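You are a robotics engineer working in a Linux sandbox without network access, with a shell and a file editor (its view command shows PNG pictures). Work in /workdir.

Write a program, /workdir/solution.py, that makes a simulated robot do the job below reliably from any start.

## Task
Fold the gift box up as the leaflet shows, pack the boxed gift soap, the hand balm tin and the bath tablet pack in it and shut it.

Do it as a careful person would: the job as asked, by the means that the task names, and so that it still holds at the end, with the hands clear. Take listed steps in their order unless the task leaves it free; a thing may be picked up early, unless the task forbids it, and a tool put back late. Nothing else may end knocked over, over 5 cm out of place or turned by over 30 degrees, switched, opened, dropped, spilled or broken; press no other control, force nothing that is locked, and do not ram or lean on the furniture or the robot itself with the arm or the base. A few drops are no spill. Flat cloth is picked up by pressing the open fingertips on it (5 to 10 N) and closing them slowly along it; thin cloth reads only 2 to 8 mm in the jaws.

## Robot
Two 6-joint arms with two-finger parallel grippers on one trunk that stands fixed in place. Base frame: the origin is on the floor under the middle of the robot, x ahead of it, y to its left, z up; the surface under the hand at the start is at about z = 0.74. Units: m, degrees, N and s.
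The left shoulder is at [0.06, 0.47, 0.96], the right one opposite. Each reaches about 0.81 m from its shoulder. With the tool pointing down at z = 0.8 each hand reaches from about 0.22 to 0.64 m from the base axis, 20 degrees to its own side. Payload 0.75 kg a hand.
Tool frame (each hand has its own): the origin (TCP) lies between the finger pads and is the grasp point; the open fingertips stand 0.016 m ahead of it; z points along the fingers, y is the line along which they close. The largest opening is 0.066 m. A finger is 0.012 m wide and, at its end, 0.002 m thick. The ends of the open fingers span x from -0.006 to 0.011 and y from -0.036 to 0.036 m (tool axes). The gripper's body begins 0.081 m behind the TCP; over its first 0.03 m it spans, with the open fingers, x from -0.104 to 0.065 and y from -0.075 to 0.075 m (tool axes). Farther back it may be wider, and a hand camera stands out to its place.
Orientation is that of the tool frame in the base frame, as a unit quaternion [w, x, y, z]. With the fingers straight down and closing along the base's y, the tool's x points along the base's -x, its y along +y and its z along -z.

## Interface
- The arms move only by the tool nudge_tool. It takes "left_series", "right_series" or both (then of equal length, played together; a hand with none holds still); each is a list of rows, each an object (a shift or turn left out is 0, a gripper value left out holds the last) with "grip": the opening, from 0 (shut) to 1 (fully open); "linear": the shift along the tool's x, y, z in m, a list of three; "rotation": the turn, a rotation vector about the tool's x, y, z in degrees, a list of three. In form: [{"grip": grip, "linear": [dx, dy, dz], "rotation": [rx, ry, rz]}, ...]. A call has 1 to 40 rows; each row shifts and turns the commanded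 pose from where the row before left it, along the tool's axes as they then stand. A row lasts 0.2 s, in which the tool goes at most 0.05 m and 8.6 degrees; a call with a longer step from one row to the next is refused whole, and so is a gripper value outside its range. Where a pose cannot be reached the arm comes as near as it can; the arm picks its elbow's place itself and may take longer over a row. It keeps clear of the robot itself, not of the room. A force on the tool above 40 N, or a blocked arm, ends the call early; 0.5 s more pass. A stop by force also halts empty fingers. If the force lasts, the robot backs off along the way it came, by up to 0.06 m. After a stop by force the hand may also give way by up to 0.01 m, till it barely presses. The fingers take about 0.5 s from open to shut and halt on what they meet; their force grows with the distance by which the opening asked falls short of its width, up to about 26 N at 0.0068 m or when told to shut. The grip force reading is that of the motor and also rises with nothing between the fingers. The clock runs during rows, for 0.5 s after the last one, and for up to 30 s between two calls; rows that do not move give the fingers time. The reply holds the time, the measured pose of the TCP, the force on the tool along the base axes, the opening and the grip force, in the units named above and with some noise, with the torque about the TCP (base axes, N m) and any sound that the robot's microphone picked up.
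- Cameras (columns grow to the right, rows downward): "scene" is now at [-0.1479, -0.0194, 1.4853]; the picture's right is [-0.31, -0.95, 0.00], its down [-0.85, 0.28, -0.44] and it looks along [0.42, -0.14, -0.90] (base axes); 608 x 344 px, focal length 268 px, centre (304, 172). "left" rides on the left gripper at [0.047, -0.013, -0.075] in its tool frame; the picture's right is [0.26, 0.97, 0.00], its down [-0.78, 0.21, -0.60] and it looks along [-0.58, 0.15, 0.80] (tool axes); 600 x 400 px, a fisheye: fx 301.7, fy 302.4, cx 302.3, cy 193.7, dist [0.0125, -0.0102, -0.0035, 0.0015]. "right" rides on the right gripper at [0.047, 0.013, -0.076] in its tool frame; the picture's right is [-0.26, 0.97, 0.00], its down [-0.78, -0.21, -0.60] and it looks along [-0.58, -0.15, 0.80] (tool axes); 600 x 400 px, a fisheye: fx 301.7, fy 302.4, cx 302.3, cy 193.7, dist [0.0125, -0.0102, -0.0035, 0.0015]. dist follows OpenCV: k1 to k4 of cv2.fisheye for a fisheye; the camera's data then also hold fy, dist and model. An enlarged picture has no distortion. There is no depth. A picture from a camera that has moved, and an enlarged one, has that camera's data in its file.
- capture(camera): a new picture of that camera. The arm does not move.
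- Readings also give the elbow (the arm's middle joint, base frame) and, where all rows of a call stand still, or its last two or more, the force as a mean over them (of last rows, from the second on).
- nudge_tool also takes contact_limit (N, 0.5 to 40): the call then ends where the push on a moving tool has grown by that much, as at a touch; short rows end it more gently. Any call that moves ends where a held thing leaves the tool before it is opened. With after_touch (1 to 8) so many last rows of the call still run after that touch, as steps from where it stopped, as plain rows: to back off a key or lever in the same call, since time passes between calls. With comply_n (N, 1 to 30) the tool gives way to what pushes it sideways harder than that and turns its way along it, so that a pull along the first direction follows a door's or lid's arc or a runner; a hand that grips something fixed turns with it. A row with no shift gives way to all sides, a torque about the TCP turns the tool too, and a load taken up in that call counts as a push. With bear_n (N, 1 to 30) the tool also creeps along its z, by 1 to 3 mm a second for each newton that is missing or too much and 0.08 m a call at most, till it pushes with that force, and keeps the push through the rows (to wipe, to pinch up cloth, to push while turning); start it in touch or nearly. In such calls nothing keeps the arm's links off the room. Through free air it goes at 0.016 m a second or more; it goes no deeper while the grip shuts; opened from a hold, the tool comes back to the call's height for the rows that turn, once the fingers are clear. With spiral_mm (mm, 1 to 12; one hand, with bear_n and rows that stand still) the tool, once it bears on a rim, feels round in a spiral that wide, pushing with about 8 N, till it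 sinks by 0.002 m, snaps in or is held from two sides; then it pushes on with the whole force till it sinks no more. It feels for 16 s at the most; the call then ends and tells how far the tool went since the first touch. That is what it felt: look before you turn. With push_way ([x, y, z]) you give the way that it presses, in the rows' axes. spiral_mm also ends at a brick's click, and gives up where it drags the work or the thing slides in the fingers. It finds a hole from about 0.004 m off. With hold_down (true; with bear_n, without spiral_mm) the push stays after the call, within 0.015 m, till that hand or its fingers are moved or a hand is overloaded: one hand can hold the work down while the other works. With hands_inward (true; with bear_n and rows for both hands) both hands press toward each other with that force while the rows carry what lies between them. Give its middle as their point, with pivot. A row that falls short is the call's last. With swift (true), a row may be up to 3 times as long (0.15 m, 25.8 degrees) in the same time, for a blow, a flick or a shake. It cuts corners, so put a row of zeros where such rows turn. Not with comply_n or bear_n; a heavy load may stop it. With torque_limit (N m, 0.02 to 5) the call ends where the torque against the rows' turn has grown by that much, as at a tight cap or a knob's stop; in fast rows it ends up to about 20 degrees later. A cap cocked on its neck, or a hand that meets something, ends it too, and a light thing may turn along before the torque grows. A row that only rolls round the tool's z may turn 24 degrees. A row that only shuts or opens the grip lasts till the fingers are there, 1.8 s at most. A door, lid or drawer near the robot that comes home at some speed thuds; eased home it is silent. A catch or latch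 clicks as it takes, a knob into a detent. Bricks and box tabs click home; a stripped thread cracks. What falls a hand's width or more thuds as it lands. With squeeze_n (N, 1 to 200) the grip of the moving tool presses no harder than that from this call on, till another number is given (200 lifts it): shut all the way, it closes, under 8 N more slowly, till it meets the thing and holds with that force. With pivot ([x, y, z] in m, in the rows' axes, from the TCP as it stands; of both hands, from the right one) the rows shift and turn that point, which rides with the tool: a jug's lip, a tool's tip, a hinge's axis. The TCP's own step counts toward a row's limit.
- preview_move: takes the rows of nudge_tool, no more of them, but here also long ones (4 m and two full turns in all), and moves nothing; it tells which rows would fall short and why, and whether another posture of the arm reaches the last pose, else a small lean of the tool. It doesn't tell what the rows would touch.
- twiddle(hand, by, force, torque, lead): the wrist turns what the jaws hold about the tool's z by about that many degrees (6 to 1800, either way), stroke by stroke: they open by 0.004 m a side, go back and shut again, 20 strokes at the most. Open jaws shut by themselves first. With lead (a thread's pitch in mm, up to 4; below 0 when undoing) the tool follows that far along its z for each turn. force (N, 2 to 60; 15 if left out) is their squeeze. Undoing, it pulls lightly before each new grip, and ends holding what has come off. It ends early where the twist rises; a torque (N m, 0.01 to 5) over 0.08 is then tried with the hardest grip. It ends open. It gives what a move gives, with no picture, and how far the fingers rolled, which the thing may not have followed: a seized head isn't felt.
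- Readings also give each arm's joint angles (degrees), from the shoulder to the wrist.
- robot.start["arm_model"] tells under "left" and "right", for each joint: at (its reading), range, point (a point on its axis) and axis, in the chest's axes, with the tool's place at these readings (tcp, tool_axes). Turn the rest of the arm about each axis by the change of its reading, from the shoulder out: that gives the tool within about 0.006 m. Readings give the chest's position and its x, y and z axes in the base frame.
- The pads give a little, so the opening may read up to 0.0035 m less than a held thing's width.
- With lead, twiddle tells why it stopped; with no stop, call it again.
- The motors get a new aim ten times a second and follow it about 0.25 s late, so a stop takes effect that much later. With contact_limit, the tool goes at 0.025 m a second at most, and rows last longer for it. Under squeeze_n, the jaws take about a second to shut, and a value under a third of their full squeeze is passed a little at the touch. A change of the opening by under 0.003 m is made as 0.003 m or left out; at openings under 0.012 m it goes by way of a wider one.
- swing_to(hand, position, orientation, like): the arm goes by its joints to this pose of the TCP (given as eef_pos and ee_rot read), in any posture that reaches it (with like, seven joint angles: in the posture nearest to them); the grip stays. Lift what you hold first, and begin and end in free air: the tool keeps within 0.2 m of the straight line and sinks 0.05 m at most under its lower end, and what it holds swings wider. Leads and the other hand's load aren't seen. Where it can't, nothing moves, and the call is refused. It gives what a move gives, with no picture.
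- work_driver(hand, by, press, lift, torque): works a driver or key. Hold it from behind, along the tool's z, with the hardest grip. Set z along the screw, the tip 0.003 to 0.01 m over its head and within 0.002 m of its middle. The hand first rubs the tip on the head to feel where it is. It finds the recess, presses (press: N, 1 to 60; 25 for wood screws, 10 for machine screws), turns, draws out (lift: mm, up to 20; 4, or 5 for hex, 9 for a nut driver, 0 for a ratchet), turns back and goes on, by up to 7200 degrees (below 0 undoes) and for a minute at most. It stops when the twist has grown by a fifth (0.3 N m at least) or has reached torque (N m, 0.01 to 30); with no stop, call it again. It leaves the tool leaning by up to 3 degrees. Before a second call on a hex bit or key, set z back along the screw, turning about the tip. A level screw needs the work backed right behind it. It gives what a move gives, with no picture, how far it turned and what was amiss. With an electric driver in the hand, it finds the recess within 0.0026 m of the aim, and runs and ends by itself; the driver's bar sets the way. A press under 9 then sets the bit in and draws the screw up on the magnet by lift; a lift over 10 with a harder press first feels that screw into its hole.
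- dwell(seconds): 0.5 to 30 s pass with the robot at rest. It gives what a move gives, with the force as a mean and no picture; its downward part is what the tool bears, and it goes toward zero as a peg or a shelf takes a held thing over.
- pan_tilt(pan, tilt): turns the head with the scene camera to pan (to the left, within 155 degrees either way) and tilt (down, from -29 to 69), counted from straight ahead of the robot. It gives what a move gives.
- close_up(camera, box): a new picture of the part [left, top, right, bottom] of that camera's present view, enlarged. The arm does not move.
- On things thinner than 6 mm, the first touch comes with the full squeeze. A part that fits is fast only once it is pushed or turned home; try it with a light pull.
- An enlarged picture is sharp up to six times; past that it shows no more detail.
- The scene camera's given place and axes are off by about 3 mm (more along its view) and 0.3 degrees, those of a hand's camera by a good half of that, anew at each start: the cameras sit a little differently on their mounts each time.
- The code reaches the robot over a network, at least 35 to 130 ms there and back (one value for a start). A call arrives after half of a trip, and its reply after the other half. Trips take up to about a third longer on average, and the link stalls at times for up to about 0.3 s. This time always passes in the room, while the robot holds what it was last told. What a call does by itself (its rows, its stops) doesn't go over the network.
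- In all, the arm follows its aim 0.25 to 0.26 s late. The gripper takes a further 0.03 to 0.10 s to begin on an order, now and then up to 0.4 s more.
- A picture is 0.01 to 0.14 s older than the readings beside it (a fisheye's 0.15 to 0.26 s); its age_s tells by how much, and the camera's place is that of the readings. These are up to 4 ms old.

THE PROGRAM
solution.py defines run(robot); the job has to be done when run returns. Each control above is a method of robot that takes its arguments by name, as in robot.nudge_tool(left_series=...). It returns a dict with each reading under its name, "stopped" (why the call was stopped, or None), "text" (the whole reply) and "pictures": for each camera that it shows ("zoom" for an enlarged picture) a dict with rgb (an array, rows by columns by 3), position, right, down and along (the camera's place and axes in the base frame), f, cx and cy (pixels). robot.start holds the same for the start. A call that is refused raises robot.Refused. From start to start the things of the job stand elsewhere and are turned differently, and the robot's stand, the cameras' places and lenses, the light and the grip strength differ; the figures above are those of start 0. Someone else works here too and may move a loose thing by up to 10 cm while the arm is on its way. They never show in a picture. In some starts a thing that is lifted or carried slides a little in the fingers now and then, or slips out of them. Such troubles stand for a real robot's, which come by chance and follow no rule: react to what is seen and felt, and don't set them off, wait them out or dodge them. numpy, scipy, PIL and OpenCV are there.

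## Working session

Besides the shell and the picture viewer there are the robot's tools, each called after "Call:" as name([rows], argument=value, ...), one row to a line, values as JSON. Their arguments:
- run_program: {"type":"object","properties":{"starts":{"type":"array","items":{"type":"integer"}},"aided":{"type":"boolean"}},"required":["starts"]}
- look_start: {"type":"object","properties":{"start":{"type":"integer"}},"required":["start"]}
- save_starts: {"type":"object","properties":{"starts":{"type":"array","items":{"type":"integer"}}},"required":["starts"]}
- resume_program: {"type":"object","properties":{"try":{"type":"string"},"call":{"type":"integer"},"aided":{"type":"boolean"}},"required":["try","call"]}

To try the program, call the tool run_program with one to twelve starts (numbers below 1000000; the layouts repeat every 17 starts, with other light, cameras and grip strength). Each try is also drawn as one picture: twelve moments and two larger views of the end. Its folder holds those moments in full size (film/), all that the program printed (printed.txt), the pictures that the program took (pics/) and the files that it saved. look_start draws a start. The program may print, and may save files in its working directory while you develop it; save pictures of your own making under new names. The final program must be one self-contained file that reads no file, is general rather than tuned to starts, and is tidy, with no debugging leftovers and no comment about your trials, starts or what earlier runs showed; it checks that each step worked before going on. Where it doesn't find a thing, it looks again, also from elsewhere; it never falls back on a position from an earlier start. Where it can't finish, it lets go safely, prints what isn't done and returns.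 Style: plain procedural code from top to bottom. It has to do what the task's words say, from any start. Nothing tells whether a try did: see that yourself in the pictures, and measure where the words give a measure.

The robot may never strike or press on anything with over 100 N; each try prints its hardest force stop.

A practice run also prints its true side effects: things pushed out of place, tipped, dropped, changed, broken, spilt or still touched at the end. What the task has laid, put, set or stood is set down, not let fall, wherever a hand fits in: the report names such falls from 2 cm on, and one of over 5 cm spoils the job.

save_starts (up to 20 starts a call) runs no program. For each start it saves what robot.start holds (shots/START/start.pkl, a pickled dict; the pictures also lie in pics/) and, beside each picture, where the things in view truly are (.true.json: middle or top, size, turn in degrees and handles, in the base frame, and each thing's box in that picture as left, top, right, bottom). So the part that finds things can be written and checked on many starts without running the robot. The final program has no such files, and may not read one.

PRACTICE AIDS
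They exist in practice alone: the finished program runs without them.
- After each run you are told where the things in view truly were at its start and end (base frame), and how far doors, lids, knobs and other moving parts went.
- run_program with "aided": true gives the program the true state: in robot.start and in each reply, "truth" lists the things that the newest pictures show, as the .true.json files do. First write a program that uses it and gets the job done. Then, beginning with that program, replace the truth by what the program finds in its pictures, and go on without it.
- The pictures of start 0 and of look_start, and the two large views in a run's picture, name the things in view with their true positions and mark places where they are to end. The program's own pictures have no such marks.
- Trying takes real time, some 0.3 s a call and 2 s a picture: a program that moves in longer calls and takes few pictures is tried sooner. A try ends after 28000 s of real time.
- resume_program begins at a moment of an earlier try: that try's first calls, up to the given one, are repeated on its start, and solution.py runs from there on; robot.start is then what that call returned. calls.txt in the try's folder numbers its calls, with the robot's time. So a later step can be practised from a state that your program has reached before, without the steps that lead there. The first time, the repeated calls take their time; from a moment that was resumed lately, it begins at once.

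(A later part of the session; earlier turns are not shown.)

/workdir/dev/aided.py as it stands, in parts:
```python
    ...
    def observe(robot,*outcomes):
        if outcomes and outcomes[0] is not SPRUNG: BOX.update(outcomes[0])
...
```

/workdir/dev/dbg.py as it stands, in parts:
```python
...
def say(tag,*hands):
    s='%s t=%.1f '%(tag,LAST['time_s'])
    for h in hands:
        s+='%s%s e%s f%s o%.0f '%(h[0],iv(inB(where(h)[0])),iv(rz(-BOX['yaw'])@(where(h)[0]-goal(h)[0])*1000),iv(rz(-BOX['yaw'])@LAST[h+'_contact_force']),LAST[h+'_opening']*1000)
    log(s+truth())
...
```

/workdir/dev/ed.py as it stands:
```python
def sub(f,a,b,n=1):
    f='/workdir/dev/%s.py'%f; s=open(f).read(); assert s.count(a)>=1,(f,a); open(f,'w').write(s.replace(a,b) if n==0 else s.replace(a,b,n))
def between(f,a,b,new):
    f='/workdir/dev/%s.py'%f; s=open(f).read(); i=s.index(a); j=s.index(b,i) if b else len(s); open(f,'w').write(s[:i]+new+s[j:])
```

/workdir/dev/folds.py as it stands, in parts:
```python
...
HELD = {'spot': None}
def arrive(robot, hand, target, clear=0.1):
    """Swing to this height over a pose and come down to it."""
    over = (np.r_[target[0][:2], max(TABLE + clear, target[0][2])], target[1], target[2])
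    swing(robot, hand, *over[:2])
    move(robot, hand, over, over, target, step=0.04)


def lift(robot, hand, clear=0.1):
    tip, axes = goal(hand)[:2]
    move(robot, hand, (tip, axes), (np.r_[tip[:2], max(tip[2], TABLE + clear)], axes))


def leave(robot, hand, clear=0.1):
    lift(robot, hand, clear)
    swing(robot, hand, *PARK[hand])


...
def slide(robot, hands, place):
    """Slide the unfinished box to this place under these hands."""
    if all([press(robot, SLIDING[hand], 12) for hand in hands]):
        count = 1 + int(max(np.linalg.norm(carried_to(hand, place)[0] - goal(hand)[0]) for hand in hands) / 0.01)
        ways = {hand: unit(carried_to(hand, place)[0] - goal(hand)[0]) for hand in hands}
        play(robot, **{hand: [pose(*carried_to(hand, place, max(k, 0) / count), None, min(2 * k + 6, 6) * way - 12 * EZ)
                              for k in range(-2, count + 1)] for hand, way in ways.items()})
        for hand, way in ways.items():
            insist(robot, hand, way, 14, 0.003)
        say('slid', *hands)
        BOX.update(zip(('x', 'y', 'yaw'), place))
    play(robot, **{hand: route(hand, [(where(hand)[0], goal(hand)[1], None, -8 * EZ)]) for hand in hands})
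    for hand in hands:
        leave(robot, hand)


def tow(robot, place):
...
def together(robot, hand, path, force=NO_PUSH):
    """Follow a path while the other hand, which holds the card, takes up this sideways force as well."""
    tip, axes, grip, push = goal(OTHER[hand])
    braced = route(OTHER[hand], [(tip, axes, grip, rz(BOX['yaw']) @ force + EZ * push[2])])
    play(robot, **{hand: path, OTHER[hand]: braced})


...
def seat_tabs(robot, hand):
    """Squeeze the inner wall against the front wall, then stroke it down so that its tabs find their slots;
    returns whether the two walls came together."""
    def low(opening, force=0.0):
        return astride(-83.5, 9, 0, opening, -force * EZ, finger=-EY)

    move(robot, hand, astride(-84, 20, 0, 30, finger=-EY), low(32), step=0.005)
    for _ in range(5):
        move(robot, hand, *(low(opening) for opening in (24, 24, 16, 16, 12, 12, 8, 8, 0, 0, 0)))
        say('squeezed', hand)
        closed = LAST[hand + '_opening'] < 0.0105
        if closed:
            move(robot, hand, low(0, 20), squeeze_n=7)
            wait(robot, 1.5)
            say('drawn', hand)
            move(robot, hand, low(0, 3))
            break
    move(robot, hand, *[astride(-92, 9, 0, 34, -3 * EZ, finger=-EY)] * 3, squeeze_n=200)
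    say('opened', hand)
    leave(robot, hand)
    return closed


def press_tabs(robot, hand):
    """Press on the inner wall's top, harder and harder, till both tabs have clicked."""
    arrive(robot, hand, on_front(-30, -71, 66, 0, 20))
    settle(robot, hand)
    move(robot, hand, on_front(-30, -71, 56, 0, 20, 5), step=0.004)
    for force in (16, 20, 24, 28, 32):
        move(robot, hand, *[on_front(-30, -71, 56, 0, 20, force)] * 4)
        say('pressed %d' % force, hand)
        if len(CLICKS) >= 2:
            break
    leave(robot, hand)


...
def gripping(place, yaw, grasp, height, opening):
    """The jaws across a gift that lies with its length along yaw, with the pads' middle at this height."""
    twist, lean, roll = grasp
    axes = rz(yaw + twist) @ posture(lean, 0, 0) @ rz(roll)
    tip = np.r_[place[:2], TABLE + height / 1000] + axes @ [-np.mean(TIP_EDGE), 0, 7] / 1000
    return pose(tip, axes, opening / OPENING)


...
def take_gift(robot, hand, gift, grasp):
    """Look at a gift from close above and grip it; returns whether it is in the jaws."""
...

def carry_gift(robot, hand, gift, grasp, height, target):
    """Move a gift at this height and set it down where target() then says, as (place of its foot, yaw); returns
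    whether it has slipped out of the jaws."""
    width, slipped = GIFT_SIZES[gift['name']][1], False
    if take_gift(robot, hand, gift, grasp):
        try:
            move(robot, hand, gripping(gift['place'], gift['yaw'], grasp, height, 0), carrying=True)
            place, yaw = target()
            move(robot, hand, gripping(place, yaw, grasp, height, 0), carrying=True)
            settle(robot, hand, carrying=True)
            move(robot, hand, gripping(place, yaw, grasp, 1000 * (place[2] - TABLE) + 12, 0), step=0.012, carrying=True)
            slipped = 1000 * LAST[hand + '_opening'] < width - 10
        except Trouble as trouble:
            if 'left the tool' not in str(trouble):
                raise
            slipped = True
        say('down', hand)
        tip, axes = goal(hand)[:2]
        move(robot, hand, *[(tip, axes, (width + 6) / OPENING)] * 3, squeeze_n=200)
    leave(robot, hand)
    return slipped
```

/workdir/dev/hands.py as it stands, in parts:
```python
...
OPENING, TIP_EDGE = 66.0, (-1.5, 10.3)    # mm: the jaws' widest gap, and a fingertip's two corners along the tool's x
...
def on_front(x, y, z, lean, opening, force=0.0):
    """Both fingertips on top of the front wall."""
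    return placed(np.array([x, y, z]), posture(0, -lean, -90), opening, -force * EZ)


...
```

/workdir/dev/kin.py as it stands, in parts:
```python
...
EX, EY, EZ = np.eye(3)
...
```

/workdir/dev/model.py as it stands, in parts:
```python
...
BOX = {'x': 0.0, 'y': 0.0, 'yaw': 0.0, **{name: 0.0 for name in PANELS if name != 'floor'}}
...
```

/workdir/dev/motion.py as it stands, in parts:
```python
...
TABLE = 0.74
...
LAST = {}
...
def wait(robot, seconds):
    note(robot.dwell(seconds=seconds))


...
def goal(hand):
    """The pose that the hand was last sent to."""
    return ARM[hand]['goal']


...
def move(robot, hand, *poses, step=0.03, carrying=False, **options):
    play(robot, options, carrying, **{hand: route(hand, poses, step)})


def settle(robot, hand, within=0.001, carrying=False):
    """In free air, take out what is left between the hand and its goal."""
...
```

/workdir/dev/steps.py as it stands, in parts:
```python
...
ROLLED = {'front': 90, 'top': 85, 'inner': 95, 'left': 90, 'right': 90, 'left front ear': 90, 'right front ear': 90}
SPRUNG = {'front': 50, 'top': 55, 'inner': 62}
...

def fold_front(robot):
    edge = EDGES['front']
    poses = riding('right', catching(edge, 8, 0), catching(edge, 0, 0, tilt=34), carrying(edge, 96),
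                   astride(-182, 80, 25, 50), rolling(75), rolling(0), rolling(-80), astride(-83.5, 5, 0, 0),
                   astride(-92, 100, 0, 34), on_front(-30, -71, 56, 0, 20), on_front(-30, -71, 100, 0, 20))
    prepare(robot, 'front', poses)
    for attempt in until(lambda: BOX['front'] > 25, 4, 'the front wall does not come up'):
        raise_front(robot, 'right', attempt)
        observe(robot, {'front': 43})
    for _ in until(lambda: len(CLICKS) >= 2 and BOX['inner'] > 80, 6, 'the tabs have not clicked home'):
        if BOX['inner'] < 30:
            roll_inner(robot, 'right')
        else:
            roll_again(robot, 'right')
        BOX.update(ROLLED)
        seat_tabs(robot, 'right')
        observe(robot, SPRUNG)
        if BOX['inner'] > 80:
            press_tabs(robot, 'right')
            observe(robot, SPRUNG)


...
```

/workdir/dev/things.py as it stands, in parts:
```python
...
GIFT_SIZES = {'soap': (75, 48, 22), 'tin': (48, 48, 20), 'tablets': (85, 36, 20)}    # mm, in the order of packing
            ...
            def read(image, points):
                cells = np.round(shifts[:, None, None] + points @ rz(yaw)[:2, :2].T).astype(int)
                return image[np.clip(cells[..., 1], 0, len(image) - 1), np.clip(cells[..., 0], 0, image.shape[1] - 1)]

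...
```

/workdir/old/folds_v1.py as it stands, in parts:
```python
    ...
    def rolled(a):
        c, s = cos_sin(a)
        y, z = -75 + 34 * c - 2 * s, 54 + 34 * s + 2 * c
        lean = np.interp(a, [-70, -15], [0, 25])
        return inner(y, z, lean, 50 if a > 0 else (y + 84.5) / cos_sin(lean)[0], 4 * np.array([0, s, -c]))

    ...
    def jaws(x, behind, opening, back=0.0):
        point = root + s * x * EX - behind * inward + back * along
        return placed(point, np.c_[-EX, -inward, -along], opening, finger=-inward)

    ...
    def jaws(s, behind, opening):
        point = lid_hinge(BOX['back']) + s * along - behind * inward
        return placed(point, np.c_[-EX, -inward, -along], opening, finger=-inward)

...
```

```bash
cd /workdir && dev/lg 063 22 "==== folding the ears" | head -32; echo; dev/lg 063 24 | awk '$2>755 && $2<790 || $2>915 && $2<945 || /====|Trouble/' 
```

```text
==== folding the ears 259.0
OBS 272 @(398,61,2) 337 1.00  moved(0,-1,0) | err(1,0,0) 
ear bent 283 r(-69,-31,34) e(-1,2,1) f(-6,-12,1) o13 box=404,59,2 y1 t1 lf=150 L=82
OBS 295 @(397,62,2) 339 1.00 L:82 lf:88 moved(-1,0,0) | err(0,0,1) 
plan -100 -> 22 at [320.  20. -12.] 295 
OBS 310 @(397,61,2) 342 1.00  moved(0,0,0) | err(0,0,1) 
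OBS 317 @(397,61,2) 286 1.00  moved(0,0,0) | err(0,0,1) 
slid 321 l(-71,58,3) e(-3,1,0) f(8,0,7) o66 r(-90,-162,5) e(0,-2,2) f(8,3,11) o66 box=337,11,1 y-3
OBS 331 @(331,13,-3) 390 1.00  moved(11,3,1) | err(1,0,0) 
plan 9 -> 22 at [320.  20. -12.] 331 
OBS 338 @(331,13,-3) 330 1.00  moved(0,0,0) | err(1,0,0) 
OBS 344 @(331,13,-3) 284 1.00  moved(0,0,0) | err(1,0,0) 
slid 346 l(-12,104,2) e(-2,1,0) f(8,0,6) o66 r(-14,-116,5) e(-2,-1,3) f(8,3,11) o66 box=327,8,2 y-4
OBS 355 @(320,10,-4) 375 1.00  moved(0,0,0) | err(1,0,1) 
OBS 361 @(321,9,-4) 316 1.00  moved(1,-1,0) | err(1,0,0) 
ear bent 372 r(72,-40,34) e(0,1,1) f(-6,-9,1) o12 rf=146 R=82
OBS 384 @(321,9,-4) 303 1.00 R:83 rf:85 moved(1,0,0) | err(1,0,1) 
plan 2 -> 22 at [330.  80.   0.] 384 
OBS 397 @(321,9,-3) 297 1.00  moved(0,0,0) | err(1,0,1) 
OBS 404 @(321,10,-3) 250 1.00  moved(0,0,0) | err(1,0,1) 
slid 415 l(28,182,3) e(2,4,0) f(5,2,5) o66 r(27,-37,5) e(4,2,3) f(5,7,16) o66 box=358,76,1 y-4
OBS 424 @(352,79,-3) 396 1.00  moved(2,-1,1) | err(1,0,1) 
OBS 430 @(353,80,-3) 358 1.00  moved(0,1,0) | err(0,0,1) 
ear bent 441 l(73,40,33) e(0,-1,0) f(-6,7,2) o14 box=359,77,2 y-4 t1 rb=145 R=75 B=-1
OBS 453 @(353,80,-4) 344 1.00 R:79 rb:85 moved(1,0,0) | err(1,0,1) 
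square 460 l(64,25,41) e(-2,-1,-3) f(11,-8,-3) o41 R=92
OBS 464 @(353,80,-4) 336 1.00 R:93 moved(0,0,0) | err(1,0,1) 
plan -4 -> 17 at [380.  40.   0.] 464 
OBS 479 @(353,78,-4) 335 1.00  moved(0,-2,0) | err(1,0,0) 
OBS 484 @(353,78,-4) 295 1.00  moved(0,0,0) | err(1,0,0) 
slid 490 l(23,72,2) e(2,0,0) f(-4,7,13) o66 r(38,-150,5) e(2,-4,3) f(0,3,9) o66 box=386,39,1 y-1
OBS 500 @(380,42,-1) 382 1.00  moved(0,2,-1) | err(1,0,0) 

==== finding the things 0.0
==== clearing the table 39.2
==== folding the sides 101.2
==== folding the ears 313.2
==== folding the front wall 599.3
pushed 759 r(-40,-59,54) e(1,-3,-1) f(-6,-9,3) o66 
rolled 762 r(-36,-82,20) e(4,-6,-1) f(2,6,-1) o18 box=382,43,1 y1
squeezed 767 r(-41,-79,5) e(-1,4,-4) f(9,16,-2) o9 box=382,42,1 y1
drawn 770 r(-41,-79,5) e(0,4,-4) f(8,13,9) o9 
opened 773 r(-42,-76,6) e(-1,-2,-3) f(-6,-8,2) o34 
OBS 776 @(385,42,1) 211 0.97  moved(0,1,0) | err(1,0,0) 
PRINT Trouble with folding the front wall: the tabs have not clicked home
OBS 784 @(383,42,0) 266 0.98  moved(-2,0,0) | err(1,0,1) 
==== folding the front wall 784.4
pushed 916 r(-40,-59,55) e(1,-2,0) f(-6,-11,4) o66 
rolled 919 r(-36,-82,21) e(4,-5,0) f(2,4,-2) o18 box=381,45,1 y-2
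squeezed 924 r(-41,-79,5) e(0,4,-4) f(9,16,-2) o9 box=380,44,1 y-1
drawn 927 r(-41,-79,5) e(0,4,-4) f(2,6,6) o9 
opened 930 r(-42,-76,5) e(-1,-1,-4) f(-5,-9,2) o34 box=380,43,1 y-1
OBS 933 @(383,44,-1) 213 0.97  moved(0,0,0) | err(1,0,0) 
PRINT Trouble with folding the front wall: the tabs have not clicked home
OBS 940 @(380,44,-1) 262 0.98  moved(-3,0,0) | err(1,0,1) 
==== folding the front wall 940.9
PRINT Trouble with folding the front wall: the tabs have not clicked home
==== end 1095.2
```

```bash
cd /workdir && dev/lg 063 22 "==== finding" "==== folding the ears" | cut -c1-140; cat dev/setup.py dev/things.py
```

```text
==== finding the things 0.0
finding the things 0 box=288,135,1 y2
matches [140, 79, 64, 95, 87, 97, 120, 102, 118, 140] 35 
==== clearing the table 38.2
shift soap right (0, 0, 180) [ 270. -230.    0.] 18 40 
SIGHT soap 0.90 (2,0) dyaw 0
gripped 52 r(20,-280,4) e(-3,-2,-2) f(-2,-2,2) o48 
down 55 r(-19,-370,4) e(-1,-3,-1) f(-1,0,7) o48 
OBS 61 @(281,137,2) 209 1.00  moved(0,0,0) | err(0,0,0) 
shift tablets right (0, -15, 0) [ 450. -250.    0.] 18 61 
SIGHT tablets 0.51 (4,4) dyaw 0
gripped 75 r(239,-247,4) e(-4,0,-3) f(-1,-1,2) o35 
down 79 r(163,-390,8) e(1,0,2) f(-5,-2,2) o35 
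OBS 84 @(281,137,2) 209 1.00  moved(0,0,0) | err(0,0,0) 
shift tin right (75, -10, 180) [ 350. -330.    0.] 45 84 
SIGHT tin 0.96 (4,0) dyaw 0
gripped 96 r(145,-209,4) e(-1,-2,-2) f(-6,-4,4) o47 
down 103 r(50,-472,3) e(-2,1,-1) f(0,0,6) o47 
OBS 109 @(281,137,2) 209 1.00  moved(0,0,0) | err(0,0,0) 
==== folding the sides 109.0
plan 5 -> 20 at [330. 110.   4.] 111 
OBS 118 @(282,137,2) 154 1.00  moved(0,-1,0) | err(0,-1,0) 
OBS 124 @(282,137,2) 105 1.00  moved(0,0,0) | err(1,0,0) 
slid 127 l(52,100,3) e(3,1,0) f(-11,6,17) o66 r(27,-115,5) e(0,3,2) f(-6,-1,17) o66 box=325,130,1 y-3
OBS 136 @(319,133,-3) 275 1.00  moved(-1,3,1) | err(0,0,0) 
OBS 143 @(319,134,-3) 222 1.00  moved(0,1,0) | err(0,0,0) 
nipped -0.8 150 l(106,53,4) e(-2,-1,1) f(15,-1,-2) o66 
rolled 153 l(101,49,10) e(-4,2,0) f(15,1,-2) o66 box=324,133,1 y-2 R=7
bent 177 l(14,46,28) e(0,0,-1) f(0,1,1) o66 box=322,134,1 y-1 rb=-58 R=154 rf=-58
OBS 182 @(316,136,-1) 233 1.00 R:94 rb:-34 rf:-37 moved(-4,2,2) | err(1,0,0) 
plan -8 -> 12 at [400.  50.   4.] 182 
OBS 201 @(317,136,-1) 228 1.00  moved(1,0,0) | err(0,-1,0) 
OBS 208 @(317,136,-1) 177 0.99  moved(0,0,0) | err(0,0,0) 
slid 212 l(80,27,3) e(6,5,0) f(-7,10,13) o66 r(94,-192,5) e(-1,2,3) f(-11,0,17) o66 box=401,59,1 y3
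OBS 221 @(395,61,3) 371 1.00  moved(-5,11,-1) | err(0,0,0) 
OBS 228 @(395,61,3) 323 1.00  moved(0,0,0) | err(0,1,0) 
nipped -1.5 236 l(-110,36,4) e(0,-1,1) f(-12,4,6) o66 box=402,59,1 y3
rolled 238 l(-106,45,4) e(-1,-1,0) f(-14,12,6) o66 L=7
bent 253 l(-12,45,25) e(1,-2,1) f(-6,3,10) o66 box=404,60,1 y2 L=154 lb=-57 lf=-57
OBS 259 @(398,63,2) 337 1.00 L:92 lb:-30 lf:-31 moved(3,1,-1) | err(1,0,0) 
==== folding the ears 259.0


# ---------------------------------------------------------------- getting ready
def posture(lean_x, lean_y, roll, yaw=0.0):
    """Tool axes: the wrist leans toward +x and +y by these degrees; at roll 0 the jaws close along y."""
    z = -unit([np.tan(np.radians(lean_x)), np.tan(np.radians(lean_y)), 1])
    y = unit(np.cross(z, rz(roll) @ -EX))
    return rz(yaw) @ np.c_[np.cross(y, z), y, z]


PARK = {hand: (np.array([0.29, -0.45 * MIRROR[hand], 0.98]), posture(0, 0, 0)) for hand in HANDS}


def measure_blank(robot):
    """Look at the flat blank with all cameras and calibrate on it; returns whether all the views agree."""
    def overview():
        return zoom(robot, rim_points(BOX['x'], BOX['y'], BOX['yaw'], RIM))

    views = [overview()]
    calibrate(views, [25, 12, 5, 3])
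    y = BOX['y']
    stations = {'left': [(0.33, y + 0.15, 0.92, -10, 25, -100), (0.34, y - 0.02, 0.90, 0, 25, 0),
                         (0.35, y - 0.02, 0.92, 0, 0, 80), (0.33, y + 0.08, 0.87, 10, 10, -50)],
                'right': [(0.33, min(y - 0.12, 0.06), 0.92, -15, -30, 100), (0.33, min(y - 0.1, 0.03), 0.92, -10, -20, 10),
                          (0.33, min(y - 0.1, -0.02), 0.90, 0, -5, 60), (0.34, min(y - 0.04, 0.09), 0.88, -20, -35, 45)]}
    for hand in HANDS:
        for *tip, lean_x, lean_y, roll in stations[hand]:
            swing(robot, hand, np.array(tip), posture(lean_x, lean_y, roll))
            views.append(look(robot, hand))
        swing(robot, hand, *PARK[hand])
    matches = calibrate(views + [overview()], [50, 40, 25, 12, 5, 3, 3])
    say('matches %s' % matches)
    return min(matches[0], matches[-1]) > 100 and min(sum(matches[1:5]), sum(matches[5:9])) > 200 and min(matches) > 15


def survey(robot):
    """Find the blank, the gifts and the free table, and learn the errors of the arms and cameras."""
    for hand in HANDS:
        swing(robot, hand, *PARK[hand])
    for pan in (8, 8, 25, -10):
        turn_head(robot, pan)
        if find_blank(SCENE['view']) > 0.4 and measure_blank(robot):
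            turn_head(robot)
            find_gifts(robot)
            return map_room(SCENE['view'])
    raise Trouble('the flat gift box cannot be made out')


# ---------------------------------------------------------------- finding the gifts
GIFT_SIZES = {'soap': (75, 48, 22), 'tin': (48, 48, 20), 'tablets': (85, 36, 20)}    # mm, in the order of packing
GIFT_AREA = ((0.21, -0.44), (0.70, 0.20))
GIFTS = {}
FINE = 0.001


def gift_rim(name):
    """Points on the four sides of a gift's top (of the tin: its label), in mm, and their outward directions."""
    k = np.linspace(-0.85, 0.85, 12)
    if name == 'tin':
        outward = np.array([np.c_[cos_sin(90 * side + 45 * k)] for side in range(4)])
        return 21.5 * outward, outward
    half = np.array(GIFT_SIZES[name][:2]) / 2
    outward = np.array([np.tile(np.round(cos_sin(90 * side)), (len(k), 1)) for side in range(4)])
    return (outward + outward[..., ::-1] * k[:, None]) * half, outward


def gift_likeness(name, light, green, warm, table):
    """How much each spot has this gift's colours, from 0 to 1."""
    def rising(value, low, high):
        return np.clip((value - low) / (high - low), 0, 1)

    light, green, warm = light - table[0], green - table[1], warm - table[2]
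    lit = rising(light, -1.1, -0.8)
    if name == 'soap':
        return lit * rising(-green - 0.5 * warm, 0.2, 0.28)
    if name == 'tin':
        return lit * rising(warm, 0.33, 0.5) * rising(-green, 0.08, 0.14)
    ink = cv2.morphologyEx(light, cv2.MORPH_BLACKHAT, np.ones((7, 7), np.uint8))
    return cv2.dilate(rising(ink, 0.08, 0.2) * lit * rising(green, -0.08, -0.03), np.ones((3, 3), np.uint8))


def fit_gift(name, colours, likeness, start):
    """Lay the gift's outline on the edges near this cell of the maps: (score, x, y, yaw)."""
    rim, outward = gift_rim(name)
    best = (0, *start, 0)
    for reach, step, yaws in ((21, 3, np.arange(0, 180, 5)), (3, 1, np.arange(-5, 5.1, 1))):
        shifts = np.mgrid[-reach:reach + 1:step, -reach:reach + 1:step].reshape(2, -1).T + best[1:3]
        tried = []
        for yaw in [0] if name == 'tin' else best[3] + yaws:
            def read(image, points):
                cells = np.round(shifts[:, None, None] + points @ rz(yaw)[:2, :2].T).astype(int)
                return image[np.clip(cells[..., 1], 0, len(image) - 1), np.clip(cells[..., 0], 0, image.shape[1] - 1)]

            width = 1 + step / 2
            contrast = (read(colours, rim - width * outward) - read(colours, rim + width * outward)).mean(2)
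            sides = np.sqrt(np.minimum(np.linalg.norm(contrast, axis=2), 1.2))
            inside = np.mean([read(likeness, rim * k).mean((1, 2)) for k in (0.25, 0.5, 0.75)], axis=0)
            score = (sides.mean(1) + sides.min(1)) / 2 * np.minimum(1, inside / 0.35)
            tried.append((score.max(), *shifts[score.argmax()], yaw))
        best = max(tried)
    return best


def find_gift(view, name, low, high, floor=0.0):
    """Look for a gift between these corners of the table: (score, place of its top's middle, yaw)."""
    x, y = np.meshgrid(*(np.arange(a, b, FINE) for a, b in zip(low, high)))
    top = TABLE + (floor + GIFT_SIZES[name][2]) / 1000
    pixels = project(view, np.dstack([x, y, np.full_like(x, top)]))
    table = view_table(view)
    maps = [np.nan_to_num(sample(view[key], pixels), nan=fill) for key, fill in zip(('light', 'green', 'warm'), table)]
    likeness = gift_likeness(name, *maps, table).astype(np.float32)
    colours = np.dstack(maps) * [1, 2, 1]
    heat, found = cv2.GaussianBlur(likeness, (0, 0), 12), []
    for _ in range(3):
        _, peak, _, cell = cv2.minMaxLoc(heat)
        score, i, j, yaw = fit_gift(name, colours, likeness, cell)
        found.append((score * min(1, peak / 0.4), np.array([low[0] + i * FINE, low[1] + j * FINE, top]), float(yaw)))
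        cv2.circle(heat, cell, 35, 0, -1)
    return max(found, key=lambda hit: hit[0])


def gift_views(robot):
    """Ever more looks for the gifts, with the corners of what each covers: all at once, closer with the head turned
    to either side, and from the right hand's camera above the box."""
    def between(low, high):
        return zoom(robot, [(x, y, TABLE) for x in (low[0], high[0]) for y in (low[1], high[1])], 0), low, high

    yield between(*GIFT_AREA)
    for pan, y in ((-10, -0.3), (-30, -0.55), (10, -0.05), (30, 0.2)):
        turn_head(robot, pan)
        looked = between((0.2, y), (0.78, y + 0.35))
        turn_head(robot)
        yield looked
    for x in (0.28, 0.42):
        swing(robot, 'right', np.array([x, -0.06, 0.97]), posture(0, -20, 0))
        view = look(robot, 'right')
        swing(robot, 'right', *PARK['right'])
        yield view, (x - 0.16, -0.25), (x + 0.16, 0.15)


def find_gifts(robot):
    missing = list(GIFT_SIZES)
    for looks, (view, low, high) in enumerate(gift_views(robot)):
        for name in list(missing):
            score, place, yaw = find_gift(view, name, low, high)
            packed = BOX['inner'] > 80 and np.abs(in_box(place)[:2]).max() < 80
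            if packed:
                _, place, yaw = find_gift(view, name, place[:2] - 0.07, place[:2] + 0.07, CARD)
            if score > (0.4 if looks else 0.25):
                GIFTS.setdefault(name, {}).update(name=name, place=place, yaw=yaw, packed=packed)
                missing.remove(name)
        seen_gifts(view, missing)  # DEBUG
        if not missing:
            return
    raise Trouble('the %s cannot be found' % missing[0])


def sight_gift(robot, hand, gift):
    """Look at a gift with the camera of the hand that is above it; returns whether it is still there."""
    score, place, yaw = find_gift(look(robot, hand), gift['name'], gift['place'][:2] - 0.08, gift['place'][:2] + 0.08,
                                  CARD * gift['packed'])
    off = np.linalg.norm(place - gift['place'])
    seen_gift(gift, score, place, yaw)  # DEBUG
    if score > 0.55 and off < 0.03:
        gift.update(place=place, yaw=gift['yaw'] + (yaw - gift['yaw'] + 90) % 180 - 90)
        return True
    return score > 0.15 and off < 0.012


def gift_distance(gift, points):
    """mm from a gift's outline to each point, seen from above."""
    local = np.abs(1000 * (points - gift['place']) @ rz(gift['yaw']))[:, :2]
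    if gift['name'] == 'tin':
        return np.linalg.norm(local, axis=1) - 24
    beyond = local - np.array(GIFT_SIZES[gift['name']][:2]) / 2
    return np.linalg.norm(np.maximum(beyond, 0), axis=1) + np.minimum(beyond.max(1), 0)


def loose_gifts():
    return [gift for gift in GIFTS.values() if not gift['packed']]
```

```bash
cd /workdir && for r in "062 13" "062 10" "062 9" "062 16" "063 21" "063 29" "063 31"; do echo "--- $r"; dev/lg $r "==== fold.*front" | grep -A1 "^pressed [0-9][0-9] " | grep -v "^--" | cut -c1-130; done; dev/lg 063 29 "==== shutting"; dev/lg 063 31 "==== shutting"
```

```text
--- 062 13
pressed 16 513 r(-30,-78,57) e(0,-3,1) f(0,-2,20) o20 
pressed 20 514 r(-30,-78,57) e(0,-3,1) f(-3,-6,22) o20 
pressed 24 516 r(-30,-78,57) e(0,-3,1) f(-1,-5,26) o20 
pressed 28 517 r(-30,-78,57) e(0,-3,1) f(-4,-7,29) o20 
pressed 32 518 r(-30,-78,57) e(0,-3,1) f(-3,-7,32) o20 
pushed 528 r(-41,-57,56) e(0,0,1) f(-4,-6,2) o66 
pressed 16 555 r(-30,-76,55) e(0,-1,-1) f(-4,-4,20) o20 T=85 I=94 F=90
OBS 560 F=90
--- 062 10
pressed 16 632 r(-30,-76,56) e(0,0,0) f(2,4,20) o20 T=90 I=89
==== raising the back wall 636.7
--- 062 9
pressed 16 565 r(-30,-75,55) e(0,0,-1) f(-1,-2,18) o20 T=93 I=86
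==== raising the back wall 570.2
--- 062 16
pressed 16 525 r(-30,-75,57) e(0,1,1) f(0,-1,20) o20 T=92 I=87
==== raising the back wall 529.4
--- 063 21
pressed 16 757 r(-31,-76,54) e(-1,-1,-2) f(0,3,18) o20 T=89 I=90
OBS 761 @(396,71,-3) 247 0.94  moved(0,0,0) | err(0,1,0) 
pressed 16 1033 r(-30,-77,54) e(0,-2,-2) f(0,2,18) o20 T=89 I=90
OBS 1038 @(322,-22,-9) 310 0.95  moved(0,-1,0) | err(0,-1,-1) 
--- 063 29
pressed 16 805 r(-31,-75,54) e(-1,0,-2) f(2,2,18) o19 T=90 I=89 F=90
OBS 809 @(386,47,-6) 247 0.94  moved(0,0,0) | err(0,0,0) 
pressed 16 1039 r(-30,-78,54) e(0,-2,-2) f(-1,0,18) o20 I=90 F=90
OBS 1043 @(334,-19,-8) 318 0.95  moved(0,0,0) | err(-1,0,0) T=90
--- 063 31
pressed 16 708 r(-29,-78,56) e(1,-2,0) f(3,4,21) o20 T=90 I=90
OBS 712 @(396,72,-2) 236 0.94  moved(0,0,0) | err(1,0,0) 
pressed 16 1022 r(-30,-77,56) e(0,-1,0) f(-1,-3,20) o20 T=90 I=89
OBS 1026 @(331,-19,-8) 315 0.96  moved(0,0,0) | err(1,-1,0) 
==== shutting the lid 1124.4
OBS 1130 @(335,-19,-8) 308 0.94  moved(0,0,0) | err(0,-1,0) 
pushed 1142 l(2,-17,139) e(2,-1,-1) f(-8,10,-1) o50 r(1,-78,55) e(1,2,0) f(-1,-2,12) o50 D=49
OBS 1150 @(333,-27,-9) 152 0.93 B:90 D:57 rb:90 lb:90 moved(-2,-8,0) | err(1,-1,1) 
blocked 1161 l(0,86,39) e(0,0,-2) f(-5,5,2) o50 r(5,-51,122) e(1,-1,0) f(0,0,4) o39 P=78
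entered 1166 l(0,85,39) e(0,-1,-2) f(-3,5,1) o50 r(4,-59,67) e(0,1,0) f(0,-2,-3) o23 box=335,-28,1 y-8 P=123 D=80
pressed 1169 l(0,83,40) e(0,-3,-1) f(-4,3,2) o50 r(3,-76,64) e(-1,2,0) f(-2,-6,2) o46 box=335,-30,1 y-9 P=94 D=85
pressed 1170 l(0,83,40) e(0,-3,-1) f(-4,2,2) o50 r(3,-77,53) e(-2,1,-1) f(0,1,3) o46 P=91 D=89
pressed 1171 l(0,83,40) e(0,-3,-1) f(-4,3,2) o50 r(1,-80,49) e(-3,-2,-5) f(0,2,3) o46 P=89 D=91
OBS 1181 @(332,-30,-9) 222 0.84 D:87 P:86 moved(-1,-3,0) | err(1,-1,0) 
PRINT The gift box is folded, packed and shut.
==== end 1181.5
==== shutting the lid 1110.4
OBS 1117 @(331,-19,-8) 302 0.95  moved(0,0,0) | err(1,-1,0) 
pushed 1129 l(1,-16,142) e(1,0,1) f(-8,13,-1) o50 r(0,-77,57) e(0,3,2) f(-2,-3,12) o50 D=49 B=90
OBS 1136 @(330,-26,-8) 148 0.95 B:90 D:59 rb:90 lb:90 moved(-1,-6,0) | err(2,-1,0) 
blocked 1147 l(-1,85,41) e(-1,-1,0) f(-5,6,2) o50 r(4,-52,115) e(0,0,0) f(1,1,3) o38 P=83 D=60
entered 1152 l(0,83,42) e(0,-2,0) f(-2,4,1) o50 r(5,-60,67) e(0,0,0) f(0,-2,-4) o24 box=329,-28,1 y-8 P=118 D=81
pressed 1155 l(-1,83,42) e(-1,-3,1) f(-4,3,1) o50 r(3,-78,63) e(-1,1,-1) f(-3,-7,1) o46 box=328,-32,1 y-9 P=94 D=86
pressed 1156 l(-1,83,42) e(-1,-3,1) f(-4,3,0) o50 r(3,-78,53) e(-1,0,-2) f(1,2,4) o46 P=90 D=90
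pressed 1157 l(-1,83,42) e(-1,-3,1) f(-3,3,1) o50 r(2,-80,49) e(-2,-2,-5) f(0,2,4) o46 P=88 D=92
OBS 1167 @(329,-29,-9) 227 0.85 D:88 P:82 moved(-1,-4,-1) | err(2,1,0) P?82/88 
PRINT The gift box is folded, packed and shut.
==== end 1167.4
```

```bash
cd /workdir && cat dev/ed.py && python3 - <<'E'
exec(open('dev/ed.py').read())
sub('steps','''def fold_front(robot):
    edge''','''def front_stays(robot):
    """Look whether the front wall stands by itself, which it does only with its inner wall rolled."""
    observe(robot, SPRUNG)
    if BOX['front'] > 78:
        BOX.update(ROLLED)
    return BOX['front'] > 78


def fold_front(robot):
    edge''')
sub('steps','''        observe(robot, SPRUNG)
        if BOX['inner'] > 80:
            press_tabs(robot, 'right')
            observe(robot, SPRUNG)
''','''        if front_stays(robot):
            press_tabs(robot, 'right')
            front_stays(robot)
''')
sub('folds','''    """Squeeze the inner wall against the front wall, then stroke it down so that its tabs find their slots;
    returns whether the two walls came together."""''','''    """Squeeze the inner wall against the front wall, then stroke it down so that its tabs find their slots."""''')
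sub('folds','''        closed = LAST[hand + '_opening'] < 0.0105
        if closed:''','''        if LAST[hand + '_opening'] < 0.0105:''')
sub('folds','''    leave(robot, hand)
    return closed
''','''    leave(robot, hand)
''')
sub('folds','''    arrive(robot, hand, on_front(-30, -71, 66, 0, 20))
    settle''','''    arrive(robot, hand, on_front(-30, -71, 80, 0, 20))
    if not HELD['spot']:
        observe(robot)
    move(robot, hand, on_front(-30, -71, 80, 0, 20), on_front(-30, -71, 66, 0, 20))
    settle''')
between('folds','def carry_gift','''    leave(robot, hand)
    return slipped''','''def set_down(robot, hand, grasp, height, place, yaw):
    """Carry the gripped gift at this height over a place and lower it onto it."""
    move(robot, hand, gripping(place, yaw, grasp, height, 0), carrying=True)
    settle(robot, hand, carrying=True)
    move(robot, hand, gripping(place, yaw, grasp, 1000 * (place[2] - TABLE) + 12, 0), step=0.012, carrying=True)


def carry_gift(robot, hand, gift, grasp, height, target):
    """Move a gift at this height and set it down where target() then says, as (place of its foot, yaw), or else back
    where it was; returns whether it has slipped out of the jaws."""
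    def in_the_jaws():
        return 1000 * LAST[hand + '_opening'] > width - 10

    width, slipped = GIFT_SIZES[gift['name']][1], False
    if take_gift(robot, hand, gift, grasp):
        for aim in (target, lambda: (gift['place'] - EZ * GIFT_SIZES[gift['name']][2] / 1000, gift['yaw'])):
            with suppress(Trouble):
                lift(robot, hand, (height - 7) / 1000, carrying=True)
                set_down(robot, hand, grasp, height, *aim())
                break
            wait(robot, 1)
            if not in_the_jaws():
                break
        say('down', hand)
        slipped = not in_the_jaws()
        move(robot, hand, *[(*goal(hand)[:2], (width + 6) / OPENING)] * 3, squeeze_n=200)
''')
sub('folds','''def lift(robot, hand, clear=0.1):
    tip, axes = goal(hand)[:2]
    move(robot, hand, (tip, axes), (np.r_[tip[:2], max(tip[2], TABLE + clear)], axes))''','''def lift(robot, hand, clear, carrying=False):
    tip, axes = goal(hand)[:2]
    move(robot, hand, (tip, axes), (np.r_[tip[:2], max(tip[2], TABLE + clear)], axes), carrying=carrying)''')
E
tail -32 dev/folds.py; cat dev/vision.py dev/kin.py
```

```text
def sub(f,a,b,n=1):
    f='/workdir/dev/%s.py'%f; s=open(f).read(); assert s.count(a)>=1,(f,a); open(f,'w').write(s.replace(a,b) if n==0 else s.replace(a,b,n))
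def between(f,a,b,new):
    f='/workdir/dev/%s.py'%f; s=open(f).read(); i=s.index(a); j=s.index(b,i) if b else len(s); open(f,'w').write(s[:i]+new+s[j:])
        return False
    return True


def set_down(robot, hand, grasp, height, place, yaw):
    """Carry the gripped gift at this height over a place and lower it onto it."""
    move(robot, hand, gripping(place, yaw, grasp, height, 0), carrying=True)
    settle(robot, hand, carrying=True)
    move(robot, hand, gripping(place, yaw, grasp, 1000 * (place[2] - TABLE) + 12, 0), step=0.012, carrying=True)


def carry_gift(robot, hand, gift, grasp, height, target):
    """Move a gift at this height and set it down where target() then says, as (place of its foot, yaw), or else back
    where it was; returns whether it has slipped out of the jaws."""
    def in_the_jaws():
        return 1000 * LAST[hand + '_opening'] > width - 10

    width, slipped = GIFT_SIZES[gift['name']][1], False
    if take_gift(robot, hand, gift, grasp):
        for aim in (target, lambda: (gift['place'] - EZ * GIFT_SIZES[gift['name']][2] / 1000, gift['yaw'])):
            with suppress(Trouble):
                lift(robot, hand, (height - 7) / 1000, carrying=True)
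                set_down(robot, hand, grasp, height, *aim())
                break
            wait(robot, 1)
            if not in_the_jaws():
                break
        say('down', hand)
        slipped = not in_the_jaws()
        move(robot, hand, *[(*goal(hand)[:2], (width + 6) / OPENING)] * 3, squeeze_n=200)
    leave(robot, hand)
    return slipped


# ---------------------------------------------------------------- cameras
MOUNT = {camera: np.zeros(6) for camera in HANDS + ('scene',)}    # mm and degrees, in the camera's own axes
SCENE = {}


def make_view(picture, camera):
    u, _, vt = np.linalg.svd(np.c_[picture['right'], picture['down'], picture['along']])
    rgb = cv2.GaussianBlur(picture['rgb'].astype(np.float32), (0, 0), 0.8) + 4
    log = np.log(rgb)
    return dict(picture, camera=camera, axes=u @ vt, q=ARM[camera]['q'] if camera in HANDS else None,
                light=log.mean(2), green=log[..., 1] - 0.6 * log[..., 0] - 0.4 * log[..., 2],
                warm=log[..., 0] - log[..., 2], red=log[..., 0] - log[..., 1])


def look(robot, camera):
    if camera in HANDS:
        wait(robot, 0.5)
    return make_view(robot.capture(camera=camera)['pictures'][camera], camera)


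def camera_pose(view, offset=None, mount=None):
    """Where the camera truly was."""
    camera, place, axes = view['camera'], view['position'], view['axes']
    mount = MOUNT[camera] if mount is None else mount
    place, axes = place + axes @ mount[:3] / 1000, axes @ rx(mount[3]) @ ry(mount[4]) @ rz(mount[5])
    if camera in HANDS:
        read_tip, read_axes = forward(camera, view['q'])
        tip, true_axes = forward(camera, view['q'] + (ARM[camera]['offset'] if offset is None else offset))
        error = true_axes @ read_axes.T
        place, axes = tip + error @ (place - read_tip), error @ axes
    return place, axes


def project(view, points, pose=None):
    place, axes = pose or camera_pose(view)
    d = (points - place) @ axes
    if view.get('model') == 'fisheye':
        r = np.hypot(d[..., 0], d[..., 1]) + 1e-9
        t = np.arctan2(r, d[..., 2])
        scale = t * np.polyval([*view['dist'][::-1], 1], np.minimum(t, 1.4) ** 2) / r
    else:
        scale = 1 / np.maximum(d[..., 2], 1e-3)
    return np.stack([view['cx'] - 0.5 + view['f'] * d[..., 0] * scale,
                     view['cy'] - 0.5 + view.get('fy', view['f']) * d[..., 1] * scale], -1)


def sample(image, pixels):
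    pixels = np.clip(pixels, -10, 5000).astype(np.float32)
    return cv2.remap(image, pixels[..., 0], pixels[..., 1], cv2.INTER_LINEAR, borderValue=float('nan'))


def turn_head(robot, pan=8, tilt=52):
    note(robot.pan_tilt(pan=pan, tilt=tilt))
    SCENE['view'] = look(robot, 'scene')


def zoom(robot, points, margin=6):
    """An enlarged scene picture that holds these points."""
    view = SCENE['view']
    pixels = project(view, np.array(points))
    width, height = 2 * round(view['cx']), 2 * round(view['cy'])
    low = np.clip(pixels.min(0) - margin, 0, [width - 20, height - 20])
    high = np.clip(pixels.max(0) + margin, low + 20, [width, height])
    reply = robot.close_up(camera='scene', box=[int(v) for v in (*low, *high)])
    LAST['truth'] = reply.get('truth', [])  # DEBUG
    return make_view(reply['pictures']['zoom'], 'scene')


GRID = 0.002
GRID_X, GRID_Y = np.meshgrid(np.arange(-0.1, 0.95, GRID), np.arange(-0.75, 0.95, GRID))


def from_above(view, height):
    """The view's light, green and warm maps laid on a level plane."""
    pixels = project(view, np.dstack([GRID_X, GRID_Y, np.full_like(GRID_X, height)]))
    return [sample(view[name], pixels) for name in ('light', 'green', 'warm')]


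def table_colour(light, green):
    """The table's typical lightness and greenness."""
    near = (GRID_X > 0.25) & (GRID_X < 0.6) & (np.abs(GRID_Y) < 0.5) & (light > np.log(45))
    table = near & (green > np.percentile(green[near], 25) + 0.06)
    return np.median(light[table]), np.median(green[table])


def view_table(view):
    """The table's light, green and warm in this view: those of its greener pixels."""
    maps = np.stack([view[key][::3, ::3].ravel() for key in ('light', 'green', 'warm')])
    maps = maps[:, maps[0] > np.percentile(maps[0], 90) - 1.0]
    return np.median(maps[:, maps[1] > np.percentile(maps[1], 90) - 0.07], axis=1)


def find_blank(view):
    """Match the blank's outline, card within and table around; returns how well it fits (0 to 1)."""
    light, green, _ = from_above(view, TABLE + CARD / 1000)
    table_light, table_green = table_colour(light, green)
    seen = light > table_light - 0.8
    card = np.where(seen, np.clip((table_green - 0.09 - green) / 0.04, -1, 1), 0).astype(np.float32)[::2, ::2]
    best = (-1,)
    for yaw in range(-180, 180, 3):
        mask = blank_mask(0.5 / GRID, yaw, 181)
        kernel = np.ones((9, 9), np.uint8)
        inner, outer = mask - cv2.erode(mask, kernel), cv2.dilate(mask, kernel) - mask
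        pattern = (0.3 * mask / mask.sum() + 0.2 * inner / inner.sum() - 0.5 * outer / outer.sum()).astype(np.float32)
        _, score, _, (i, j) = cv2.minMaxLoc(cv2.matchTemplate(card, pattern, cv2.TM_CCORR))
        best = max(best, (score, GRID_X[0, 2 * (i + 90)], GRID_Y[2 * (j + 90), 0], yaw))
    BOX.update(x=best[1], y=best[2], yaw=float(best[3]))
    return best[0]


# ---------------------------------------------------------------- calibration on the flat blank
RIM, RIM_OUT = blank_rim()
OFFSET_SPREAD = np.array([1.0, 1.0, 1.2, 2.5, 2.5, 3.0])
MOUNT_SPREAD = {'left': np.repeat([1.5, 0.2], 3), 'right': np.repeat([1.5, 0.2], 3),
                'scene': np.array([3, 3, 6, 0.3, 0.3, 0.3])}


def rim_points(x, y, yaw, points):
    return points @ rz(yaw).T / 1000 + [x, y, TABLE + CARD / 2000]


def match_rim(view, place, reach):
    """For each rim point, the nearest card-to-table edge across it: (indices, pixels, directions)."""
    pose = camera_pose(view)
    pixels, ahead, beside = (project(view, rim_points(*place, RIM + d), pose)
                             for d in (0, RIM_OUT, np.cross(RIM_OUT, EZ)))
    along = (beside - pixels) / (np.linalg.norm(beside - pixels, axis=1, keepdims=True) + 1e-9)
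    across = along[:, ::-1] * [1, -1]
    across *= np.sign(np.sum(across * (ahead - pixels), 1, keepdims=True))
    steps = np.arange(-reach - 4, reach + 4.1, 0.5)
    ray = pixels[:, None] + across[:, None] * steps[:, None]
    light, green = sample(view['light'], ray), sample(view['green'], ray)
    with np.errstate(invalid='ignore'):
        rise = green[:, 16:] - green[:, :-16]
        good = (rise > 0.07) & (light[:, :-16] > np.log(60)) & (light[:, 16:] > np.log(35))
        good &= light[:, :-16] > light[:, 16:] - 0.05
    drop = np.exp(light[:, 6:-10]) - np.exp(light[:, 10:-6])
    score = np.where(good, rise if reach > 6 else drop, 0)
    peak = np.clip(score.argmax(1), 1, score.shape[1] - 2)
    rows = np.arange(len(peak))
    before, top, after = (score[rows, peak + d] for d in (-1, 0, 1))
    fine = np.clip((after - before) / np.maximum(2 * (2 * top - before - after), 1e-6), -0.5, 0.5)
    found = np.flatnonzero((top > 0) & (before > 0) & (after > 0))
    return found, (pixels + across * (steps[8:-8][peak] + 0.5 * fine)[:, None])[found], across[found]


def least_misfit(misfit, start, spread, centre, softness):
    """Robust Gauss-Newton fit of values that are known beforehand to within their spread of the centre."""
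    x = np.array(start, float)
    for _ in range(3):
        r = misfit(x)
        slope = np.stack([(misfit(x + 1e-3 * spread * e) - r) / 1e-3 for e in np.eye(len(x))], 1)
        for _ in range(3):
            weight = 1 / (softness ** 2 + r ** 2)
            normal = slope.T @ (slope * weight[:, None]) + np.eye(len(x))
            step = np.linalg.solve(normal, -slope.T @ (weight * r) - (x - centre) / spread)
            x, r = x + step * spread, r + slope @ step
    return x, r


def calibrate(views, reaches):
    """Fit the blank's place, the joints' zero errors and the cameras' seats to the views; returns matches per view."""
    cameras = list(MOUNT)

    def unpack(x):
        return x[:3], {c: x[3 + 6 * i:9 + 6 * i] for i, c in enumerate(cameras)}, {'left': x[21:27], 'right': x[27:]}

    def misfit(x):
        place, mounts, offsets = unpack(x)
        parts = []
        for view, (found, pixels, across) in zip(views, matches):
            pose = camera_pose(view, offsets.get(view['camera']), mounts[view['camera']])
            parts.append(np.sum((project(view, rim_points(*place, RIM[found]), pose) - pixels) * across, 1))
        return np.concatenate(parts)

    spread = np.concatenate([[0.05, 0.05, 10], *(MOUNT_SPREAD[c] for c in cameras), OFFSET_SPREAD, OFFSET_SPREAD])
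    for reach in reaches:
        place = [BOX['x'], BOX['y'], BOX['yaw']]
        matches = [match_rim(view, place, reach) for view in views]
        x = np.concatenate([place, *MOUNT.values(), *(ARM[hand]['offset'] for hand in HANDS)])
        x, r = least_misfit(misfit, x, spread, np.r_[place, np.zeros(30)], max(2.0, reach / 3))
        place, mounts, offsets = unpack(x)
        BOX.update(x=place[0], y=place[1], yaw=place[2])
        MOUNT.update(mounts)
        for hand in HANDS:
            ARM[hand]['offset'] = offsets[hand]
    ends = np.cumsum([len(found) for found, _, _ in matches])[:-1]
    return [int(np.sum(np.abs(part) < 1.5)) for part in np.split(r, ends)]
import re
from contextlib import suppress

import cv2
import numpy as np
from scipy.spatial.transform import Rotation

# ---------------------------------------------------------------- kinematics
HANDS = ('left', 'right')
MIRROR = {'left': -1.0, 'right': 1.0}
UPPER_ARM, FOREARM, WRIST_TO_TCP, TCP_TO_TIP = np.hypot(0.3, 0.05955), 0.3, 0.2, 0.016
ELBOW_SET = np.degrees(np.arctan2(0.05955, 0.3))
LOW = np.array([-175., -104., 2., -175., 10., -175.])
HIGH = np.array([175., 70., 178., 175., 126., 175.])
FLANGE = np.array([[0., 0., 1.], [0., 1., 0.], [-1., 0., 0.]])
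EX, EY, EZ = np.eye(3)


def unit(v):
    v = np.asarray(v, float)
    return v / np.linalg.norm(v)


def cos_sin(degrees):
    return np.cos(np.radians(degrees)), np.sin(np.radians(degrees))


def turn(axis, degrees):
    x, y, z = unit(axis)
    k = np.array([[0, -z, y], [z, 0, -x], [-y, x, 0]])
    a = np.radians(degrees)
    return np.eye(3) + np.sin(a) * k + (1 - np.cos(a)) * k @ k


def rx(degrees):
    c, s = cos_sin(degrees)
    return np.array([[1, 0, 0], [0, c, -s], [0, s, c]])


def ry(degrees):
    c, s = cos_sin(degrees)
    return np.array([[c, 0, s], [0, 1, 0], [-s, 0, c]])


def rz(degrees):
    c, s = cos_sin(degrees)
    return np.array([[c, -s, 0], [s, c, 0], [0, 0, 1]])


def shoulder(hand):
    return np.array([0.06, -0.47 * MIRROR[hand], 0.96])


def links(hand, q):
    """Elbow, wrist, fingertip and tool axes for six joint angles."""
    m = MIRROR[hand]
    base = rz(m * q[0])
    elbow = shoulder(hand) + UPPER_ARM * base @ ry(q[1] + ELBOW_SET)[:, 2]
    fore = base @ ry(q[1] + q[2] - 90)
    wrist = elbow + FOREARM * fore[:, 0]
    axes = fore @ rx(m * q[3]) @ ry(q[4]) @ rx(m * q[5]) @ FLANGE
    return elbow, wrist, wrist + (WRIST_TO_TCP + TCP_TO_TIP) * axes[:, 2], axes


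def forward(hand, q):
    return links(hand, q)[2:]


def inverse(hand, tip, axes):
    """Joint angles (elbow up, wrist bent down) for a fingertip pose, or None beyond the arm's length."""
    m = MIRROR[hand]
    d = tip - (WRIST_TO_TCP + TCP_TO_TIP) * axes[:, 2] - shoulder(hand)
    span = np.linalg.norm(d)
    if not 0.08 < span < UPPER_ARM + FOREARM:
        return None
    azimuth = np.degrees(np.arctan2(d[1], d[0]))
    slope = np.degrees(np.arcsin(d[2] / span))
    at_shoulder = np.degrees(np.arccos((UPPER_ARM ** 2 + span ** 2 - FOREARM ** 2) / (2 * UPPER_ARM * span)))
    at_wrist = np.degrees(np.arccos((FOREARM ** 2 + span ** 2 - UPPER_ARM ** 2) / (2 * FOREARM * span)))
    q1 = 90 - slope - at_shoulder - ELBOW_SET
    pitch = at_wrist - slope
    w = (rz(azimuth) @ ry(pitch)).T @ axes @ FLANGE.T
    q4 = np.degrees(np.arccos(np.clip(w[0, 0], -1, 1)))
    q3 = np.degrees(np.arctan2(w[1, 0], -w[2, 0]))
    q5 = np.degrees(np.arctan2(w[0, 1], w[0, 2]))
    return np.array([m * azimuth, q1, pitch + 90 - q1, m * q3, q4, m * q5])


def to_quat(axes):
    x, y, z, w = Rotation.from_matrix(axes).as_quat()
    return [float(w), float(x), float(y), float(z)]


def from_quat(q):
    return Rotation.from_quat([q[1], q[2], q[3], q[0]]).as_matrix()


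def rotvec(axes):
    return np.degrees(Rotation.from_matrix(axes).as_rotvec())


def from_rotvec(degrees):
    return Rotation.from_rotvec(np.radians(degrees)).as_matrix()


def read_joints(hand, reply):
    axes = from_quat(reply[hand + '_ee_rot'])
    return inverse(hand, np.array(reply[hand + '_eef_pos']) + TCP_TO_TIP * axes[:, 2], axes)
```

```bash
cd /workdir && ./mk x_full dry=22,12 2>&1 | tail -30
```

```text
--- start 22
  NEAR before slid {'drag things': '-2'}
The gift box is folded, packed and shut.
  NEAR before end {'swing right card': '-15(0,-45,133)'}
dry ok: calls 430 drags 11 time 819 cpu 43
--- start 12
The gift box is folded, packed and shut.
  NEAR before end {'swing right card': '-15(0,-45,133)'}
dry ok: calls 391 drags 9 time 756 cpu 44
```

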